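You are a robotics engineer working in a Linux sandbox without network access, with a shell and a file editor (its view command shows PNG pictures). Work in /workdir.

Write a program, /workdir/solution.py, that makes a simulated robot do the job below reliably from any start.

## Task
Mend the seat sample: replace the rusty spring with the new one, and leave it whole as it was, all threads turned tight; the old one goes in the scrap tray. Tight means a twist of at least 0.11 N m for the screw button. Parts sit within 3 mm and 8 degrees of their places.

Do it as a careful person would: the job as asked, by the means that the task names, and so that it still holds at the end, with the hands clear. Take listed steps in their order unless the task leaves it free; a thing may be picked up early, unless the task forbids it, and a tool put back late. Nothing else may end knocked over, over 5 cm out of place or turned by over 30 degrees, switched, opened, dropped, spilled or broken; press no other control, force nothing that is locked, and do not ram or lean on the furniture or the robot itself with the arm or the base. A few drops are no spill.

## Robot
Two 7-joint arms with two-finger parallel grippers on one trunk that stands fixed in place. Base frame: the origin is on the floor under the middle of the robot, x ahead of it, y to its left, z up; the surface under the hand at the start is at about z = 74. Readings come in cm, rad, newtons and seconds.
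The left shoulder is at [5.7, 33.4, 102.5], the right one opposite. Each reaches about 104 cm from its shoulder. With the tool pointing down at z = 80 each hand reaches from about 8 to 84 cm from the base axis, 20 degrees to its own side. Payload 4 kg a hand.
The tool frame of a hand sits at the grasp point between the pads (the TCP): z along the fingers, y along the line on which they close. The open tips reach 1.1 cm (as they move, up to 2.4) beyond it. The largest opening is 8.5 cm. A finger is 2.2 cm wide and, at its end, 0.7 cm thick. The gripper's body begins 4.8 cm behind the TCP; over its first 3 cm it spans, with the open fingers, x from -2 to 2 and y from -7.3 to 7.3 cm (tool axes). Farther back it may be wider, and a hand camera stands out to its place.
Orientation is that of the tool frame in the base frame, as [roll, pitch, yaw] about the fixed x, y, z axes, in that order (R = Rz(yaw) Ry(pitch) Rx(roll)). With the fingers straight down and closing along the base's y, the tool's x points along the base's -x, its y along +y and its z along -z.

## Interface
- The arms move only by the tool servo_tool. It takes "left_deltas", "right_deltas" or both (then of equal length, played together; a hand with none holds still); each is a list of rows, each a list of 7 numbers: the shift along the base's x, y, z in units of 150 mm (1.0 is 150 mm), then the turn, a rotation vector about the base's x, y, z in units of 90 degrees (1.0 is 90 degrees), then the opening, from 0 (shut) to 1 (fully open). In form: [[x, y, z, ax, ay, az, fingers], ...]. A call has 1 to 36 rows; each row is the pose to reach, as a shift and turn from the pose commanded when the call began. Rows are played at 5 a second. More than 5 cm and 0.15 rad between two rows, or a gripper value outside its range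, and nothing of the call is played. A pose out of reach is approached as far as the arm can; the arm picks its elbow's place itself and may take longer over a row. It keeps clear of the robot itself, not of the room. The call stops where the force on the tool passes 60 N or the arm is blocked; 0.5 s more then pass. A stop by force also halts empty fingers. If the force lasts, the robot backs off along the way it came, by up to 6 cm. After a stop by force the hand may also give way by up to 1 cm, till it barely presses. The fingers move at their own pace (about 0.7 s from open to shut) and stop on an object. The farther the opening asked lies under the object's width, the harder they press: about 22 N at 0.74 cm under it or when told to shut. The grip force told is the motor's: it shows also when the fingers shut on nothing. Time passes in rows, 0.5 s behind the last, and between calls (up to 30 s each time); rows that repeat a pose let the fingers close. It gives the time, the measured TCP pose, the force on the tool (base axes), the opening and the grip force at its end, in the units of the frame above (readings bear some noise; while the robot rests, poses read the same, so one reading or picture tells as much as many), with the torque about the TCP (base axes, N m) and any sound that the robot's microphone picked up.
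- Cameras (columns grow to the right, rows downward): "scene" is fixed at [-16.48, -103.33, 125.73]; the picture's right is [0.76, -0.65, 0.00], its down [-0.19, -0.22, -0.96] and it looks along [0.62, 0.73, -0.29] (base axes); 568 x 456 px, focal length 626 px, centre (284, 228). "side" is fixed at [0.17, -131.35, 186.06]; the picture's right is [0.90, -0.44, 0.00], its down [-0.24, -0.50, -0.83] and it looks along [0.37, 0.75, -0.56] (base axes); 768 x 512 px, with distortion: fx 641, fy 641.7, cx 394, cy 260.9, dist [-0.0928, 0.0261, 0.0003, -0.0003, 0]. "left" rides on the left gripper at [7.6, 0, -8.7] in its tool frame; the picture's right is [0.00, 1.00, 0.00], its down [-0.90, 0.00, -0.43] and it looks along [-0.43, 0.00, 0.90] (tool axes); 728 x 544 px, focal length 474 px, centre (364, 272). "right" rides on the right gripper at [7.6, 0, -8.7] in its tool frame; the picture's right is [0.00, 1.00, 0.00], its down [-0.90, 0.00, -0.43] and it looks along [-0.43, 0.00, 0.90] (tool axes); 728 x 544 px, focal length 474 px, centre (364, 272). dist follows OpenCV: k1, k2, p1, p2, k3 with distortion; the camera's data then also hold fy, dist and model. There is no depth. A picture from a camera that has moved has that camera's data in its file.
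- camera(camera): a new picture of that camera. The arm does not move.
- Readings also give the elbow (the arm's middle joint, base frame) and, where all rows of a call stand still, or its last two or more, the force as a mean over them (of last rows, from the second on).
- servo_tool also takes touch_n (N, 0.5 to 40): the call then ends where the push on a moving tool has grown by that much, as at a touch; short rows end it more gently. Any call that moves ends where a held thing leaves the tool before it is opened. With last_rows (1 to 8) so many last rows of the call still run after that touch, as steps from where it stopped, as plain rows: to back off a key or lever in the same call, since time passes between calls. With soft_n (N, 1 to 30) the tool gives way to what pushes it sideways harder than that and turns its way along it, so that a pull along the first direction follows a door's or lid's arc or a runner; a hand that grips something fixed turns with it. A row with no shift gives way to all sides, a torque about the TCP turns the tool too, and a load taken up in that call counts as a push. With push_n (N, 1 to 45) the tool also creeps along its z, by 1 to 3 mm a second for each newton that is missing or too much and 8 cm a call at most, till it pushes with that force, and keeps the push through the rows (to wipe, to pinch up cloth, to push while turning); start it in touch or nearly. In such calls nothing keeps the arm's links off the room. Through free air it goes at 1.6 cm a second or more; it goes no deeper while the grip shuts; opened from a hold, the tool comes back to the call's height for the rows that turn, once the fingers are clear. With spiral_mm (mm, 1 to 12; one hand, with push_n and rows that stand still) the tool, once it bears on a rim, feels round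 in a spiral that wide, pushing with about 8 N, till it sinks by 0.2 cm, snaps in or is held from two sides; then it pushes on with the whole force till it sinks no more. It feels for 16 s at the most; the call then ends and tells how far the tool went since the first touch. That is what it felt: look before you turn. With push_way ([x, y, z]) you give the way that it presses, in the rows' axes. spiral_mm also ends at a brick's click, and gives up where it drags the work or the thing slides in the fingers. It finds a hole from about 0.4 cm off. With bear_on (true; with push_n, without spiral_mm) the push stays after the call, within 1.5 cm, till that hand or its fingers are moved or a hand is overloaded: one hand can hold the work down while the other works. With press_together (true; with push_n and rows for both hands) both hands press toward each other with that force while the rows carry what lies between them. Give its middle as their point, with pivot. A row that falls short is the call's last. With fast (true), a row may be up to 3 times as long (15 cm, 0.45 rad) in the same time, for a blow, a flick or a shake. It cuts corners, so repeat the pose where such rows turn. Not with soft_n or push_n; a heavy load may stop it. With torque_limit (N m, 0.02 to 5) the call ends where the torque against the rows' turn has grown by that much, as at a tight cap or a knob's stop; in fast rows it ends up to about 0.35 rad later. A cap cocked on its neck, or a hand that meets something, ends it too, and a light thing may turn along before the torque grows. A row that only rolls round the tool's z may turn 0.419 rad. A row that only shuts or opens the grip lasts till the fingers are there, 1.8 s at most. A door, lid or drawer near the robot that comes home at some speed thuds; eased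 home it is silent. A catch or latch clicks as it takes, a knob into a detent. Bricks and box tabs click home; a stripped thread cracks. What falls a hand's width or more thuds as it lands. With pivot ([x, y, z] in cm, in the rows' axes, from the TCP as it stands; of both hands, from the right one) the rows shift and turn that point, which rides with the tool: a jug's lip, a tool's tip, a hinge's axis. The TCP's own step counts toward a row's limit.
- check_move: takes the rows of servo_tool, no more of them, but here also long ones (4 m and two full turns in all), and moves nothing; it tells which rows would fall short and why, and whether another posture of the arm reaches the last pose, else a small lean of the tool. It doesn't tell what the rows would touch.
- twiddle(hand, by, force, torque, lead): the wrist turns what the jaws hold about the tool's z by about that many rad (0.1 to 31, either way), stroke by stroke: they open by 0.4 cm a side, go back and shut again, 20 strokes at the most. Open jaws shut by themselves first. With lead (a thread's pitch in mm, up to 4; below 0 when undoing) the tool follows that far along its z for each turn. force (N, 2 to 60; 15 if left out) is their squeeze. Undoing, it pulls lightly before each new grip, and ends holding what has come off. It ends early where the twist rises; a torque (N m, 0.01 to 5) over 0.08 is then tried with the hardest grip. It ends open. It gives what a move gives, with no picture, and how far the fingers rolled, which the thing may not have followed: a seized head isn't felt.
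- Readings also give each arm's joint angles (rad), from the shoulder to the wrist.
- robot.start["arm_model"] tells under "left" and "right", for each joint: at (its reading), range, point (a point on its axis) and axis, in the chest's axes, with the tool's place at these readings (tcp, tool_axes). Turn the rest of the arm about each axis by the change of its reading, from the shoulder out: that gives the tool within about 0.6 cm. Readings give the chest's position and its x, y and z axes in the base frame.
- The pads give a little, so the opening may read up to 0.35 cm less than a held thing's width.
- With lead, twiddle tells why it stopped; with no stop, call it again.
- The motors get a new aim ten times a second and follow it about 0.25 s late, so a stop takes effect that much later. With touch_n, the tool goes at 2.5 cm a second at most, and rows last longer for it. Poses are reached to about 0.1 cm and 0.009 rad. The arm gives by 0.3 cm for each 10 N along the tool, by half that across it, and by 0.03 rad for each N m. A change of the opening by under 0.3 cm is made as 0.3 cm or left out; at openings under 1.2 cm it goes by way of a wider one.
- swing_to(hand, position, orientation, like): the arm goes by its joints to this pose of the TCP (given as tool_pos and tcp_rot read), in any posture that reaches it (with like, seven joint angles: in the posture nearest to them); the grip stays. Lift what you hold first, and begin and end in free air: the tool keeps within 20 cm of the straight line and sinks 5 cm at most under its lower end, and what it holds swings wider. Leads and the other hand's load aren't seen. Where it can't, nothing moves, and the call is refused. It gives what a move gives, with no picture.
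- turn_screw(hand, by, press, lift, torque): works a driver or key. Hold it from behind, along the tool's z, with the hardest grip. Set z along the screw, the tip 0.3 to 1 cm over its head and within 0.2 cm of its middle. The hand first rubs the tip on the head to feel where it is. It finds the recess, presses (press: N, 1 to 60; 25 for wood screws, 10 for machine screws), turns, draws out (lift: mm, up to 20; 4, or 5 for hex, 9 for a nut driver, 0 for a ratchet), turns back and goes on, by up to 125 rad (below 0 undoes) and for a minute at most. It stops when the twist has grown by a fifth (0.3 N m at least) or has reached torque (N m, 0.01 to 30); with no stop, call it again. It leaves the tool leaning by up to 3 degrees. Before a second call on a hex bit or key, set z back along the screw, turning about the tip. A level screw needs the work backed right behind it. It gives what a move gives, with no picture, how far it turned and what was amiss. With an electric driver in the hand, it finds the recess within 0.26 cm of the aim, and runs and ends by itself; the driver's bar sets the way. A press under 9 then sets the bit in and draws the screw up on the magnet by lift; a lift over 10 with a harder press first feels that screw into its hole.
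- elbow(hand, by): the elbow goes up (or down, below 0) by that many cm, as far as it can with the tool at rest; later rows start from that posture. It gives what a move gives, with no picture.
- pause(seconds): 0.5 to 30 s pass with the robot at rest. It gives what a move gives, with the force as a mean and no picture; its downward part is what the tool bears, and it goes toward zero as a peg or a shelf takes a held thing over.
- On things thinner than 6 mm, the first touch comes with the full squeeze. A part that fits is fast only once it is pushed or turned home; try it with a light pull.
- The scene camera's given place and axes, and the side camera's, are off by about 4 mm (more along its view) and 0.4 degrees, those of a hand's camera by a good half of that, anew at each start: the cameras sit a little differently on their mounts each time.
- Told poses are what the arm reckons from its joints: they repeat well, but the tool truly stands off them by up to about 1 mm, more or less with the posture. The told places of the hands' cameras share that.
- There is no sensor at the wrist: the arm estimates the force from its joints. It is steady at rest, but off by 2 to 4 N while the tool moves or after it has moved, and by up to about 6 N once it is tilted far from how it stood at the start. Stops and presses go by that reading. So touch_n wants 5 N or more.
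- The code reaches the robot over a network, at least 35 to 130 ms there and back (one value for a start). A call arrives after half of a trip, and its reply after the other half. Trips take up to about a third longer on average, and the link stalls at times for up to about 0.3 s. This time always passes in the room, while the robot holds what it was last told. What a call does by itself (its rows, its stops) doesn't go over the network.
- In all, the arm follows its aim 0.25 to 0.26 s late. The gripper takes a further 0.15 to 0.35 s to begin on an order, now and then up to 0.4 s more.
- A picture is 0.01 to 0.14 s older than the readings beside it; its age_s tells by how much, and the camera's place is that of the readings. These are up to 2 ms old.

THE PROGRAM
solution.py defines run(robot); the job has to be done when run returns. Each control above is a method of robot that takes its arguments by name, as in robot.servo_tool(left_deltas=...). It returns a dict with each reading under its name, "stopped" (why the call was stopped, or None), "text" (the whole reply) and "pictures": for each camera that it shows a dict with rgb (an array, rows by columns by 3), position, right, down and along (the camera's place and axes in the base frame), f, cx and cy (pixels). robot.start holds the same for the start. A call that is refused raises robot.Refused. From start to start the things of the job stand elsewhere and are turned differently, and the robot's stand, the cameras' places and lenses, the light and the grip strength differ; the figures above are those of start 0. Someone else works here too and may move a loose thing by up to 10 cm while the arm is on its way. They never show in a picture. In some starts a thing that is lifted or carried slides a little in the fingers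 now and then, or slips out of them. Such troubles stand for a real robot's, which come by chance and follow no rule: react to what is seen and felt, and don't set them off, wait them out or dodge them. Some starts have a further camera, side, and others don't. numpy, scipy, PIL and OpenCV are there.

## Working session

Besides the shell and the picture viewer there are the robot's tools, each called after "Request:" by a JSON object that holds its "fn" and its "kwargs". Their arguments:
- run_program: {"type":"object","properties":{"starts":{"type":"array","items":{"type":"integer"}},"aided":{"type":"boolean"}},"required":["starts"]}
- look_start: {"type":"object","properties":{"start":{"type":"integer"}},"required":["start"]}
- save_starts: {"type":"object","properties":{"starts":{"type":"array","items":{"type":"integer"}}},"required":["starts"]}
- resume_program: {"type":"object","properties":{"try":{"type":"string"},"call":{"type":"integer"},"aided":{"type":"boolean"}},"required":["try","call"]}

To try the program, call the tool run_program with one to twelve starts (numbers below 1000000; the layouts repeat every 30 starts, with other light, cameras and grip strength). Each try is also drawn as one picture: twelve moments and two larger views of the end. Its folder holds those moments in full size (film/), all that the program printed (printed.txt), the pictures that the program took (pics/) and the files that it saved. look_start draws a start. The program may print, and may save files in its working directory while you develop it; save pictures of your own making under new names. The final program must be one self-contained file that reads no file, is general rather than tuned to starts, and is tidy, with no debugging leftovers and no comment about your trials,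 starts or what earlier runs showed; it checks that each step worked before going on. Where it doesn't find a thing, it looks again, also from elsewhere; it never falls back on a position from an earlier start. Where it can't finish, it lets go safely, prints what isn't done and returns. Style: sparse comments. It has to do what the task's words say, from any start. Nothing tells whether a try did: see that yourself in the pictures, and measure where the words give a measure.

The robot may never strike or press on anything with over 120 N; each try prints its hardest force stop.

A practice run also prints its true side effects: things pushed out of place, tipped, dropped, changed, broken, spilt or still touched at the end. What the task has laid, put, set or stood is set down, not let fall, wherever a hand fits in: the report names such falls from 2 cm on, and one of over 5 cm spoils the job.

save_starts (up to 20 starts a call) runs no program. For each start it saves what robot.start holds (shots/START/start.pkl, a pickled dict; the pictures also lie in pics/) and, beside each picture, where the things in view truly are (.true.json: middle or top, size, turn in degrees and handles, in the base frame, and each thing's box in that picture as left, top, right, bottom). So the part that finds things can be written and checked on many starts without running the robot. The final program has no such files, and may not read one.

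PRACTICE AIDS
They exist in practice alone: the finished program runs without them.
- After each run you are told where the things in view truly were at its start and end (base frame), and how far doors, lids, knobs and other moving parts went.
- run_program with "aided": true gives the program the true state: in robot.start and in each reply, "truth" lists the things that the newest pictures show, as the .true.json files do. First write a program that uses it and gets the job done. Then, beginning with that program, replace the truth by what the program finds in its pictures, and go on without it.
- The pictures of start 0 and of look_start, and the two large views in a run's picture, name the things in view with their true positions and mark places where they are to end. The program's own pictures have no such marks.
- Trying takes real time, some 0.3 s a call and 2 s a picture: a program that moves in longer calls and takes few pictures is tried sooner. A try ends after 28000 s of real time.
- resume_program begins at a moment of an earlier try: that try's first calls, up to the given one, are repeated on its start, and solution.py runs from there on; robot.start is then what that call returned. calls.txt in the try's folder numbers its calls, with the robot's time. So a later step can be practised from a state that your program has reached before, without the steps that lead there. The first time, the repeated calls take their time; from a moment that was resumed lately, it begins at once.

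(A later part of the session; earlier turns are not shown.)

```bash
cd /workdir; ls; cat src/a_geom.py src/b_see.py src/c_parts.py
```

```text
dev
pics
runs
shots
solution.py
src
start0
"""Mends the seat sample: buttons off, pads off, springs swapped, pads on, buttons tight.

Lengths are in cm and angles in rad. A part's own frame has its origin in the middle of
its foot, z up and, for long parts, x along its length.
"""
from dataclasses import dataclass

import cv2
import numpy as np
from scipy.spatial.transform import Rotation

UP = np.array([0.0, 0.0, 1.0])


def turn(vector):
    return Rotation.from_rotvec(vector).as_matrix()


def turn_vector(matrix):
    return Rotation.from_matrix(matrix).as_rotvec()


def wrap(angle):
    return (angle + np.pi) % (2 * np.pi) - np.pi


def ramp(count):
    return np.arange(1, count + 1) / count


class Pose:
    def __init__(self, p=(0, 0, 0), R=np.eye(3)):
        self.p = np.array(p, float)
        self.R = np.array(R, float)

    def __call__(self, points):
        return np.asarray(points, float) @ self.R.T + self.p

    def __mul__(self, other):
        return Pose(self(other.p), self.R @ other.R)

    def __add__(self, shift):
        return Pose(self.p + shift, self.R)

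    def inverse(self):
        return Pose(-self.p @ self.R, self.R.T)

    @property
    def heading(self):
        return np.arctan2(self.R[1, 0], self.R[0, 0])

    @property
    def tilt(self):
        return np.arccos(min(1.0, abs(self.R[2, 2])))


def upright(p, heading=0.0):
    return Pose(p, turn(heading * UP))


def pointing_down(p, heading):
    """Tool pose with the fingers straight down and the camera toward the heading."""
    return Pose(p, turn(heading * UP) @ np.diag([1.0, -1.0, -1.0]))


def finger_reach(opening):
    """How far the finger tips stand beyond the TCP."""
    return np.sqrt(5.7 ** 2 - (opening / 2 - 0.55) ** 2) - 3.24


def box(xs, ys, zs):
    return np.array([(x, y, z) for x in xs for y in ys for z in zs], float)


def rounded_box(length, width, height, radius):
    corners = box((-1, 1), (-1, 1), (-1, 1))
    ways = box(*[(0, 0.5, 1)] * 3)[1:]
    ways /= np.linalg.norm(ways, axis=1, keepdims=True)
    core = np.array([length, width, height]) / 2 - radius
    return (corners[:, None] * (core + radius * ways)).reshape(-1, 3) + height / 2 * UP


def lathe(profile, count=36):
    angles = np.arange(count) * 2 * np.pi / count
    return np.array([(r * np.cos(a), r * np.sin(a), z) for z, r in profile for a in angles])


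# Colours as ranges of log(red/green), log(blue/green) and brightness, all relative to the table.
COLOURS = {
    "wood": ((-0.12, 0.10), (-0.24, 0.20), (-0.75, 9)),
    "yellow": ((-0.17, 0.14), (-3, -0.33), (-1.4, 9)),
    "pink": ((0.0, 0.32), (0.24, 0.55), (-0.95, 9)),
    "blue": ((-1.2, -0.32), (0.45, 1.1), (-1.3, 9)),
    "green": ((-0.8, -0.28), (-0.25, 0.22), (-1.3, 9)),
    "grey": ((-0.27, -0.06), (0.20, 0.52), (-1.25, 9)),
    "rust": ((0.16, 0.75), (-0.8, 0.05), (-1.9, 9)),
    "red": ((0.36, 2.0), (-0.08, 0.7), (-2.0, 9)),
}


def log_colour(rgb):
    level = np.log(cv2.GaussianBlur(rgb.astype(np.float32), (0, 0), 0.8) + 2)
    return np.dstack([level[..., 0] - level[..., 1], level[..., 2] - level[..., 1], level[..., 1]])


def table_colour(rgb):
    """The commonest warm colour in the picture."""
    colours = log_colour(rgb)[::3, ::3].reshape(-1, 3)
    middle = np.array([0.2, -0.38, 5.1])
    for spread in (1.0, 0.6, 0.6):
        near = (np.abs(colours - middle) < spread * np.array([0.2, 0.22, 0.9])).all(1)
        if near.any():
            middle = np.median(colours[near], axis=0)
    return middle


def sample(image, uv, outside=0):
    uv = uv.astype(np.float32)
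    return cv2.remap(image, uv[..., 0], uv[..., 1], cv2.INTER_LINEAR, borderValue=outside)


class View:
    """A hand camera's picture; mount corrects the camera's place in the tool frame."""

    def __init__(self, picture, tool, opening, mount, table):
        told = Pose(picture["position"], np.array([picture[k] for k in ("right", "down", "along")]).T)
        self.camera = tool * mount * tool.inverse() * told
        self.tool = tool
        self.focal = picture["f"]
        self.centre = np.array([picture["cx"], picture["cy"]]) - 0.5
        self.rgb = cv2.GaussianBlur(picture["rgb"].astype(np.float32), (0, 0), 0.7)
        self.colour = log_colour(picture["rgb"]) - table
        self.masks = {}
        self.open = np.zeros(self.rgb.shape[:2], np.float32)
        self.open[3:-3, 3:-3] = 1
        inner, tip = opening / 2 - 0.03, finger_reach(opening)
        for side in (1, -1):
            for solid in (box((-1.2, 1.25), (inner, inner + 1.0), (tip + 0.1, tip - 3.9)),
                          box((-0.9, 0.9), (inner + 0.5, inner + 1.8), (tip - 0.6, tip - 4.5)),
                          box((-1.0, 1.6), (inner + 0.3, 8.0), (tip - 3.2, -6.0))):
                self.hide(tool(solid * (1, side, 1)))

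    def hide(self, points):
        cv2.fillConvexPoly(self.open, cv2.convexHull(self.project(points).astype(np.int32)), 0)

    def project(self, points):
        local = (points - self.camera.p) @ self.camera.R
        return self.centre + self.focal * local[..., :2] / np.maximum(local[..., 2:], 0.5)

    def mask(self, name):
        if name not in self.masks:
            low, high = np.array(COLOURS[name]).T
            self.masks[name] = ((self.colour > low) & (self.colour < high)).all(2).astype(np.float32)
        return self.masks[name]

    def nearest_edges(self, uv, normals, reach, inside):
        """Signed distance along each normal to the likeliest edge, and that edge's strength.

        inside names the colour behind the edge, or is "dark" for the darker side, or None.
        """
        steps = np.arange(-reach - 4, reach + 4.1, 0.5)
        lines = uv[:, None] + normals[:, None] * steps[:, None]
        along = normals[:, None, ::-1] * (1, -1)
        profile = np.sqrt(sum(sample(self.rgb, lines + k * along) for k in (-1, 0, 1)) / 3)
        change = profile[:, 10:-6] - profile[:, 6:-10]
        strength = np.maximum(change.sum(2), 0) / 1.7 if inside == "dark" else np.linalg.norm(change, axis=2)
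        steps = steps[8:-8]
        score = np.minimum(strength, 1.5 + 0.2 * strength) * np.exp(-0.5 * (steps / reach) ** 2)
        gate = np.ones_like(score)
        if inside in COLOURS:
            match = sample(self.mask(inside), lines)
            gate = (match[:, :-16] + match[:, 3:-13]) / 2 * (1 - 0.35 * (match[:, 16:] + match[:, 13:-3]))
        peak = np.zeros(score.shape, bool)
        peak[:, 1:-1] = (strength[:, 1:-1] >= strength[:, :-2]) & (strength[:, 1:-1] > strength[:, 2:])
        rows, best = np.arange(len(uv)), np.argmax(score * gate * peak, axis=1)
        left, top, right = (strength[rows, np.clip(best + k, 0, len(steps) - 1)] for k in (-1, 0, 1))
        between = 0.25 * (right - left) / np.maximum(2 * top - left - right, 1e-6)
        return steps[best] + np.clip(between, -0.25, 0.25), top * (gate * peak)[rows, best]


@dataclass
class Edges:
    """Points on a model's edges, with the next point along each so that the inside lies to its right."""
    points: np.ndarray
    ahead: np.ndarray
    inside: str

    def in_picture(self, view, pose):
        uv = view.project(pose(self.points))
        normals = (view.project(pose(self.ahead)) - uv)[:, ::-1] * (1, -1)
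        return uv, normals / (np.linalg.norm(normals, axis=1, keepdims=True) + 1e-9)


def trace(view, pose, corners, spacing, inside):
    """Edge points at even steps in the picture along the line through the corners."""
    steps = np.diff(view.project(pose(corners)), axis=0)
    run = np.r_[0, np.cumsum(np.linalg.norm(steps, axis=1))]
    count = int(np.clip(run[-1] / spacing, 4, 600))
    at = (np.arange(count) + 0.5) * run[-1] / count
    points, ahead = (np.array([np.interp(at + k, run, c) for c in corners.T]).T for k in (0, 0.3))
    return Edges(points, ahead, inside)


def silhouette(view, pose, solid, inside, spacing=4.0):
    uv = view.project(pose(solid)).astype(np.float32)
    loop = cv2.convexHull(uv, returnPoints=False)[:, 0]
    return trace(view, pose, solid[np.r_[loop, loop[0]]], spacing, inside)


@dataclass
class Fit:
    """match is the share of the edges in view that were found; sure also needs them to fix every direction."""
    pose: Pose
    match: float = 0.0
    sure: float = 0.0
    seen: float = 0.0


def fit(views, start, model, spread, reaches, pivot=(0, 0, 0), width=1.0, masked=True):
    """Moves a model until its edges lie on those in the pictures.

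    model(view, pose) lists its Edges. spread is how far off the start may be: shifts along
    the model's axes, turns about them, and a change of width, the model's scale along y.
    """
    def moved(state, scaled=True):
        x = state * spread
        pose = start * Pose(x[:3] + pivot, turn(x[3:6])) * Pose(np.negative(pivot))
        return pose * Pose(R=np.diag([1, width + x[6], 1])) if scaled else pose

    def misses(state):
        pose = moved(state)
        return np.concatenate([((view.project(pose(points)) - uv) * normals).sum(1)
                               for view, points, uv, normals, _ in found])

    state = np.zeros(7)
    for reach in reaches:
        found, total, pose = [], 0, moved(state)
        for view in views:
            for edges in model(view, pose):
                uv, normals = edges.in_picture(view, pose)
                keep = np.minimum(*(sample(view.open, (uv + k * normals)[None])[0] for k in (-2, 2))) > 0.99
                keep |= not masked
                total += len(uv)
                if keep.any():
                    uv, normals = uv[keep], normals[keep]
                    offset, strength = view.nearest_edges(uv, normals, reach, edges.inside)
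                    found.append((view, edges.points[keep], uv + normals * offset[:, None], normals, strength))
        if not found:
            return Fit(start)
        clear = np.clip(np.concatenate([item[4] for item in found]) / 0.25 - 0.5, 0, 1)
        for scale in np.array([0.5, 0.3, 0.2, 0.15]) * reach + 0.2:
            miss = misses(state)
            slopes = np.array([misses(state + step) - miss for step in np.eye(7) * 1e-3]).T / 1e-3
            trust = clear / (1 + (miss / scale) ** 2) ** 2 / (2 * scale) ** 2
            state -= np.linalg.solve(slopes.T * trust @ slopes + np.eye(7), slopes.T @ (trust * miss) + state)
    good = clear * (np.abs(misses(state)) < 0.65 * reaches[-1])
    ways = np.concatenate([normals @ view.camera.R[:2, :2].T for view, _, _, normals, _ in found])
    ways /= np.linalg.norm(ways, axis=1, keepdims=True) + 1e-9
    worst = np.linalg.eigvals(np.linalg.solve(ways.T @ ways + np.eye(2), ways.T * good @ ways)).real.min()
    return Fit(moved(state, scaled=False), good.mean(), np.sqrt(good.mean() * max(worst, 0)),
               len(views) * len(good) / total)


# Straight edges of the fully open finger on the tool's +y side.
FINGER_EDGES = [
    ((-0.6, 4.25, 1.203), (0.6, 4.25, 1.203), "dark"),
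    ((-1.084, 4.25, -2.2), (-1.084, 4.25, 0.4), "dark"),
    ((1.122, 4.377, 0.4), (1.122, 4.377, -2.5), "dark"),
    ((1.122, 4.89, -2.5), (1.122, 4.89, -0.6), "dark"),
    ((1.122, 4.28, 0.82), (1.122, 4.8, 0.82), None),
    ((1.122, 4.4, -2.549), (1.122, 4.8, -2.549), "dark"),
]
HELD = 1e-4


def finger_model(view, pose):
    return [trace(view, pose, np.array([a, b][::side]) * (1, side, 1), 3.0, inside)
            for side in (1, -1) for a, b, inside in FINGER_EDGES]


def find_mount(view):
    """How the camera must be moved on the hand for the open fingers to appear where they are."""
    edges = [e for e in finger_model(view, view.tool) if e.inside]
    points = np.concatenate([e.points for e in edges])[::2]
    normals = np.concatenate([e.in_picture(view, view.tool)[1] for e in edges])[::2]
    brightness = cv2.GaussianBlur(np.log(view.rgb.sum(2) + 10), (0, 0), 1.5)
    shifts = box(*[np.arange(-0.8, 0.81, 0.08)] * 3)
    uv = view.project(view.tool(points + shifts[:, None]))
    contrast = sample(brightness, uv + 2 * normals) - sample(brightness, uv - 2 * normals)
    start = view.tool * Pose(shifts[np.argmax(np.clip(contrast, -0.3, 0.3).sum(1))])
    spread = (0.3, 0.3, 0.3, 0.005, 0.005, 0.005, 0.001)
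    fingers = fit([view], start, finger_model, spread, (5, 3, 2), masked=False)
    return fingers.pose.inverse() * view.tool if fingers.match > 0.75 else None


class Part:
    """A loose thing. grip is the TCP in its frame; wide and tight are the openings to take it with."""

    reaches, least_match, peek = (20, 10, 5, 3, 2), 0.6, 10 * UP

    def __init__(self, name, colour, solid, grip=(0, 0, 0), wide=0.0, tight=0.0):
        self.name, self.colour, self.solid = name, colour, solid
        self.grip, self.wide, self.tight = np.array(grip, float), wide, tight
        self.height = solid[:, 2].max()
        self.pose = None

    def model(self, view, pose):
        return [silhouette(view, pose, self.solid, self.colour)]

    def headings(self):
        return np.radians(np.arange(0, 180, 5))

    def fit_resting(self, views, start, sink=HELD, pitch=HELD):
        return fit(views, start, self.model, (1.0, 1.0, sink, HELD, pitch, 0.1, HELD), self.reaches)

    def fit_between(self, view):
        return self.fit_resting([view], self.pose)


class Tray(Part):
    reaches, least_match, floor = (20, 10, 5, 3), 0.4, 0.4

    def __init__(self):
        corners = box((-4.1, 4.1), (-5.3, 5.3), (0,))[:, None] + lathe([(0, 1.15), (2.7, 1.15)], 16)
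        super().__init__("scrap tray", "red", corners.reshape(-1, 3))


class Round(Part):
    def headings(self):
        return [0.0]

    def grips(self):
        return [pointing_down(self.grip, h) for h in np.radians(np.arange(0, 360, 10))]

    def fit_resting(self, views, start, sink=HELD, pitch=HELD):
        return fit(views, start, self.model, (1.0, 1.0, sink, pitch, pitch, HELD, HELD), self.reaches)

    def fit_held(self, view, start, opening):
        """The outline shows a lean only roughly, so a small one is taken for none."""
        fits = [fit([view], start, self.model, (0.5, 0.05, 0.3, HELD, pitch, HELD, HELD), (32,) + self.reaches,
                    self.grip) for pitch in (HELD, 0.15)]
        lean = np.linalg.norm(turn_vector(fits[1].pose.R @ start.R.T))
        return fits[1] if lean > 0.05 and fits[1].match > fits[0].match else fits[0]


class Spring(Round):
    reaches, least_match = (20, 10, 6, 4), 0.68

    def __init__(self, name, colour):
        profile = [(5.85 * t, 2.07 + 0.395 * np.sin(np.pi * t) ** 0.64) for t in np.linspace(0, 1, 11)]
        super().__init__(name, colour, lathe(profile), (0, 0, 3.8), 6.8, 4.2)


class Button(Round):
    def __init__(self, name, end):
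        dome = [(1.72 - 0.715 * t * t, 1.55 * t) for t in (1, 0.92, 0.8, 0.6, 0.4, 0.2)]
        super().__init__(name, "yellow", lathe([(0, 1.55)] + dome), (0, 0, 2.65), 4.6, 2.2)
        self.end = end


class Pad(Part):
    """Held lightly by its middle: a hard squeeze narrows the holes, and a tilted pad wedges on the rods."""

    width, peek = 5.45, np.array([7.0, 0.0, 12.5])

    def __init__(self, name, colour, level, height, rounding=0.03):
        super().__init__(name, colour, rounded_box(29.6, self.width, height, rounding), (0, 0, 2.35), 7.0, 4.9)
        self.level = level

    def grips(self):
        return [pointing_down(self.grip, 0.0)]

    def fit_resting(self, views, start, sink=HELD, pitch=HELD):
        spread = (1.0, 1.0, sink, HELD, pitch, 0.1, 0.01 if sink == HELD else HELD)
        return fit(views, start, self.model, spread, self.reaches)

    def fit_between(self, view):
        return fit([view], self.pose, self.model, (HELD, 1.0, HELD, HELD, HELD, 0.1, 0.02), self.reaches)

    def fit_held(self, view, start, opening):
        spread = (HELD, 0.1, 0.5, 0.005, 0.1, 0.02, 0.002)
        return fit([view], start, self.model, spread, (32,) + self.reaches, self.grip,
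                   min(1.0, (opening - 0.05) / self.width))


# The sample, in a frame on the table under its middle.
ROD_AT, ROD_SHOULDER, ROD_TOP = 12.8, 18.2, 19.4
SLAT_TOP, PEG_TOP, COVER_TOP = 6.2, 7.1, 18.6
SLOTS = (-8.1, -2.7, 2.7, 8.1)
PITCH, THREAD_TURNS = 0.1, 6.1
BOARD = box((-18, 18), (-5, 5), (0, 2.6))
SLAT = box((-14.8, 14.8), (-2.75, 2.75), (0, SLAT_TOP))
BLOCKS = [box((x - 1.9, x + 1.9), (-2.75, 2.75), (SLAT_TOP, 12.2)) for x in (ROD_AT, -ROD_AT)]
ROD = lathe([(0, 0.35), (ROD_TOP, 0.35)], 8)
ROD_TIP = lathe([(18.25, 0.315), (18.93, 0.325), (19.2, 0.2)], 24)


def block_model(view, pose):
    return [silhouette(view, pose, block, "green") for block in BLOCKS]


def find_rod(view, guess):
    """The foot of the rod that stands within about 2 mm of the guess, or None."""
    def model(view, pose):
        return [silhouette(view, pose, ROD_TIP, None, 1.5)]

    spread = (0.2, 0.2, HELD, HELD, HELD, HELD, HELD)
    fits = [fit([view], Pose(guess + shift), model, spread, (3, 2, 1.5))
            for shift in box((0, -0.15, 0.15), (0, -0.15, 0.15), (0,))]
    best = max(fits, key=lambda f: f.match * f.seen)
    return best.pose.p if best.match * best.seen > 0.5 else None
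```

```bash
cd /workdir; cat src/d_map.py src/e_arm.py
```

```text
CELL, CORNER, HIGHEST = 0.5, np.array([15.0, -70.0]), 30
CELLS = CORNER + CELL * np.stack(np.mgrid[:180, :300], -1)


def from_above(view, image, z):
    return sample(image, view.project(np.dstack([CELLS, np.full(CELLS.shape[:2], z)])))


def disc(radius):
    return cv2.getStructuringElement(cv2.MORPH_ELLIPSE, (2 * int(radius / CELL) + 1,) * 2)


def footprint(points, corner=CORNER, shape=CELLS.shape[:2]):
    cells = np.round(16 * (points[:, :2] - corner)[:, ::-1] / CELL).astype(np.int32)
    return cv2.fillConvexPoly(np.zeros(shape, np.uint8), cv2.convexHull(cells), 1, shift=4)


def distances(blocked):
    return (cv2.distanceTransform((~blocked).astype(np.uint8), cv2.DIST_L2, 5) - 0.5) * CELL


def cell_index(points):
    cells = np.round((points[..., :2] - CORNER) / CELL).astype(int)
    return tuple(np.clip(cells[..., k], 0, CELLS.shape[k] - 1) for k in (0, 1))


def likely_places(views, part, level, count=4):
    """Where the part's colour, seen from above, has the part's shape and something else around it."""
    z = level + part.height / 2
    seen = sum(from_above(view, view.open, z) for view in views)
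    votes = sum(from_above(view, view.open * (2 * view.mask(part.colour) - 1), z) for view in views)
    votes /= np.maximum(seen, 1)
    half = int(np.abs(part.solid[:, :2]).max() / CELL) + 12
    headings, scores = part.headings(), []
    for heading in headings:
        inner = footprint(upright((0, 0, 0), heading)(part.solid), -half * CELL, (2 * half + 1,) * 2)
        ring = cv2.dilate(inner, disc(2.5)) - cv2.dilate(inner, disc(1.0))
        scores.append(cv2.filter2D(votes, -1, inner / inner.sum() - 0.6 * ring / ring.sum(),
                                   borderType=cv2.BORDER_CONSTANT))
    scores, places = np.array(scores), []
    while len(places) < count and scores.max() > 0.5:
        k, i, j = np.unravel_index(np.argmax(scores), scores.shape)
        places.append(upright((*CELLS[i, j], level), headings[k]))
        scores[:, np.linalg.norm(CELLS - CELLS[i, j], axis=2) < 4] = 0
    return places


def hand_points(opening):
    """Points on the underside of the hand, in the tool frame."""
    tip, inner = finger_reach(opening), opening / 2
    half = np.concatenate([
        box((-1.1, 1.1), (inner, inner + 0.75), (tip,)),
        box((-0.7, 0.7), (inner + 1.6,), (tip - 1.2,)),
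        box((-2, 2), (inner + 1.0, inner + 2.8), (tip - 3.5,)),
        box((-2, 2), (0, 2.5, 5, 7.3), (-4.8,)),
        box((-4.2, 4.2), (0, 2.5), (-7.5,)),
        box((-10.3, -8, -5.5, 5.5, 8, 10.3), (0, 2.3), (-6.8,)),
        box((-8, -4, 4, 8), (4.8,), (-13.5,)),
    ])
    return np.concatenate([half, half * (1, -1, 1)])


class Table:
    """What stands on the table, as a bound on the height over each cell: wherever
    a camera has seen bare wood, its line of sight was free."""

    def __init__(self):
        self.top = 74.0
        self.heights = np.full(CELLS.shape[:2], float(HIGHEST + 1))

    def carve(self, view):
        wood = cv2.morphologyEx(view.mask("wood"), cv2.MORPH_CLOSE, np.ones((5, 5))) * view.open
        for height in range(HIGHEST + 1):
            free = from_above(view, wood, self.top + height) > 0.5
            self.heights[free] = np.minimum(self.heights[free], height)

    def forget(self, points):
        """Takes a thing off the map because it is kept track of by itself."""
        self.heights[cv2.dilate(footprint(points), disc(2.0)) > 0] = 0

    def room(self, solids):
        bare = cv2.morphologyEx((self.heights == 0).astype(np.uint8), cv2.MORPH_OPEN, disc(1.5))
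        _, labels, stats, _ = cv2.connectedComponentsWithStats(bare)
        bare = labels == 1 + np.argmax(np.r_[stats[1:, cv2.CC_STAT_AREA], 0])
        before_edge = (np.cumsum(bare, axis=0) == 0) & (bare.sum(0) > 20)
        heights = np.where(before_edge, 0, self.heights)
        for points in solids:
            heights = np.maximum(heights, footprint(points) * (points[:, 2].max() - self.top))
        return Room(self.top, bare & (heights == 0), heights)


class Room:
    def __init__(self, top, bare, heights):
        self.top = top
        self.to_clutter = distances(~bare)
        self.to_taller = np.array([distances(heights > max(level - 0.3, 0.3)) for level in range(HIGHEST + 1)])

    def on_table(self, points):
        """How far sets of points lie inside the bare part of the table."""
        return self.to_clutter[cell_index(points)].min(-1)

    def around(self, points):
        """How far sets of points lie from anything that reaches up to them."""
        levels = np.clip(points[..., 2] - self.top, 0, HIGHEST).astype(int)
        return self.to_taller[(levels, *cell_index(points))].min(-1)


class Setback(Exception):
    """A step went wrong; it may work when it is tried again."""


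ARM_SPAN, HAND_LENGTH, WRIST_RANGE = 72.7, 31.0, 2.8
FULLY_OPEN, GUARD = 8.5, 12.0


class Arm:
    def __init__(self, robot, name, readings):
        self.robot, self.name, self.readings = robot, name, readings
        self.side = 1 if name == "left" else -1
        chest = Pose(readings["chest position"], np.transpose(readings["chest axes"]))
        self.shoulder = chest(readings["arm_model"][name]["point"][1])
        self.opening = min(self.width, FULLY_OPEN)
        self.mount, self.wood = Pose(), None
        self.load, self.hold = None, None

    def read(self, key):
        return self.readings[f"{self.name}_{key}"]

    @property
    def width(self):
        return self.read("gripper_width")

    @property
    def pose(self):
        return Pose(self.read("tool_pos"), Rotation.from_euler("xyz", self.read("tcp_rot")).as_matrix())

    @property
    def heading(self):
        """The tool's heading, counted so that it does not wrap within the wrist's range."""
        rough = self.bearing(self.pose.p) - self.side * self.read("joint angles")[6]
        return rough + wrap(self.pose.heading - rough)

    def bearing(self, p):
        return np.arctan2(p[..., 1] - self.shoulder[1], p[..., 0] - self.shoulder[0])

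    def slack(self, p):
        """How much reach is left with the tool pointing down at p."""
        return ARM_SPAN - np.linalg.norm(p + HAND_LENGTH * UP - self.shoulder, axis=-1)

    def reaches(self, p, heading):
        return (self.slack(p) > 0) & (np.abs(wrap(heading - self.bearing(p))) < WRIST_RANGE)

    def drawn_in(self, p):
        """The nearest point at the same height that the tool can reach."""
        out = (p - self.shoulder) * (1, 1, 0)
        most = np.sqrt(ARM_SPAN ** 2 - (p[2] + HAND_LENGTH - self.shoulder[2]) ** 2)
        return p - out * max(0, 1 - most / np.linalg.norm(out))

    def lowered(self, p):
        """The highest point at or under p that the tool can reach."""
        out = min(np.linalg.norm((p - self.shoulder)[:2]), ARM_SPAN)
        most = self.shoulder[2] - HAND_LENGTH + np.sqrt(ARM_SPAN ** 2 - out ** 2)
        return np.r_[p[:2], min(p[2], most)]

    def call(self, control, **arguments):
        reply = getattr(self.robot, control)(**arguments)
        self.readings.update(reply)
        return reply

    def play(self, steps, **options):
        """Plays (shift, turn vector) pairs from the pose now commanded. True if it ran to the end."""
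        rows = [[*map(float, np.r_[np.divide(shift, 15), np.divide(vector, np.pi / 2)]), self.opening / FULLY_OPEN]
                for shift, vector in steps]
        reply = self.call("servo_tool", **{f"{self.name}_deltas": rows}, **options)
        if self.load and self.read("gripper_force") < 0.8:
            self.lose_load()
        return not reply["stopped"]

    def lose_load(self):
        part, self.load = self.load, None
        raise Setback(f"the {part.name} is not in the hand")

    def follow(self, poses, **options):
        now = self.pose
        return self.play([(pose.p - now.p, turn_vector(pose.R @ now.R.T)) for pose in poses], **options)

    def shift(self, shift, **options):
        return self.play([(shift, np.zeros(3))], **options)

    def swivel(self):
        """The elbow's angle and distance outward from the upright plane through shoulder and wrist."""
        to_wrist = self.pose((0, 0, -HAND_LENGTH)) - self.shoulder
        across = np.cross(UP, to_wrist) / np.linalg.norm(to_wrist[:2])
        top = np.cross(to_wrist, across) / np.linalg.norm(to_wrist)
        elbow = self.read("elbow") - self.shoulder
        return self.side * np.arctan2(elbow @ across, elbow @ top), self.side * elbow @ across

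    def free_roll(self, way):
        """The elbow swings along with a roll; this much roll keeps it from swinging out into the room."""
        return 2 * np.pi if self.side * way > 0 else max(1.1, 1.1 - 5 * self.swivel()[0])

    def mind_elbow(self, inward=np.pi):
        angle, distance = self.swivel()
        if distance > 3 or angle < -inward:
            self.call("elbow", hand=self.name, by=30)

    def twist(self, angle, rise=0.0, **options):
        """Rolls about the upright and rises meanwhile. True if it ran to the end."""
        left = 1.0
        while left * abs(angle) > 0.01:
            share = min(left, self.free_roll(angle) / abs(angle))
            count = int(share * abs(angle) / 0.41) + 1
            if not self.play([(rise * t * UP, angle * t * UP) for t in share * ramp(count)], **options):
                return False
            left -= share
            self.mind_elbow()
        return True

    def go(self, goal, step=3.5, heading=None, **options):
        """Moves in a straight line, turning to the given heading if any. True if it got there."""
        start, first = self.pose, self.heading
        sweep = wrap(goal.heading - first) if heading is None else heading - first
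        lean = turn_vector(start.R.T @ turn(-sweep * UP) @ goal.R)
        count = 1 + int(max(np.linalg.norm(goal.p - start.p) / step, (abs(sweep) + np.linalg.norm(lean)) / 0.125))
        poses = [Pose(start.p + t * (goal.p - start.p), turn(t * sweep * UP) @ start.R @ turn(t * lean))
                 for t in ramp(count)]
        while poses:
            rows = int(min(36, count * min(2.8, self.free_roll(sweep)) / max(abs(sweep), 0.01)))
            if not self.follow(poses[:rows], **options):
                return False
            poses = poses[rows:]
            if heading is not None:
                self.mind_elbow(inward=0.6)
        return True

    def reach(self, goal, **options):
        """Like go, for moves that must not meet anything."""
        if not (self.go(goal, **options) or self.go(goal, **options)):
            raise Setback(f"the {self.name} hand met something on its way")

    def keep_elbow_up(self, outward=3.0, inward=12.0):
        bearing = self.bearing(self.pose.p)
        aside = self.side * (self.read("elbow") - self.shoulder) @ (-np.sin(bearing), np.cos(bearing), 0)
        if not -inward < aside < outward:
            self.call("elbow", hand=self.name, by=30)

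    def rise(self, height):
        here = self.pose
        if here.p[2] < height - 0.5:
            above = np.r_[here.p[:2], height]
            for p in (self.lowered(above), self.drawn_in(above)):
                if p[2] > self.pose.p[2] + 0.3:
                    self.reach(Pose(p, here.R))

    def travel(self, goal, height):
        """Goes up to the height, across, and down to the goal."""
        heading = self.bearing(goal.p) + np.clip(wrap(goal.heading - self.bearing(goal.p)), -2.9, 2.9)
        if np.linalg.norm((goal.p - self.pose.p)[:2]) < 0.6 and abs(heading - self.heading) < 0.03:
            return self.reach(goal)
        goal = Pose(goal.p, turn((heading - goal.heading) * UP) @ goal.R)
        above = np.r_[goal.p[:2], max(height, goal.p[2])]
        self.rise(height)
        self.reach(Pose(self.drawn_in(above), goal.R), heading=heading)
        for p in (self.lowered(above), goal.p):
            if self.pose.p[2] > p[2] + 0.3 and self.slack(p) > -0.1:
                self.reach(Pose(p, goal.R))

    def fingers(self, opening):
        if abs(opening - self.opening) > 0.05:
            self.opening = opening
            self.shift(np.zeros(3))

    def let_go(self, opening):
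        self.load = None
        self.fingers(opening)

    def take(self, part, grip):
        """Shuts the fingers on the part; grip is the tool's pose in the part's frame."""
        self.load = part
        self.hold = (grip if isinstance(part, Pad) else pointing_down(grip.p, 0.0)).inverse()
        self.fingers(part.tight)

    def look(self, past_load=True):
        reply = self.call("camera", camera=self.name)
        picture = reply["pictures"][self.name]
        if self.wood is None:
            self.wood = table_colour(picture["rgb"])
        view = View(picture, self.pose, self.width, self.mount, self.wood)
        if self.load and past_load:
            view.hide((self.pose * self.hold)(self.load.solid))
        return view

    def check_hold(self):
        """Sees how the load sits in the fingers now."""
        view, part = self.look(past_load=False), self.load
        best = part.fit_held(view, view.tool * self.hold, self.width)
        for shift, pitch in [(s, p) for p in (0, 0.25, -0.25) for s in (0, -0.7, 0.7, -1.5, 1.5)][1:]:
            if best.match > 0.72:
                break
            guess = Pose(part.grip + (shift, 0, 0), turn((0, pitch, 0))) * Pose(-part.grip)
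            best = max(best, part.fit_held(view, view.tool * self.hold * guess, self.width), key=lambda f: f.match)
        if best.match < 0.45:
            raise Setback(f"the {part.name} does not sit right in the hand")
        self.hold = view.tool.inverse() * best.pose
        return view

    def tool_for(self, pose):
        """The tool pose that puts the load at this pose."""
        return pose * self.hold.inverse()

    def tug(self):
        """Pulls lightly upward and back. True if what the fingers grip held fast."""
        before = self.pose.p[2]
        self.shift(0.3 * UP)
        fast = self.pose.p[2] - before < 0.17
        self.shift(-0.3 * UP)
        return fast
```

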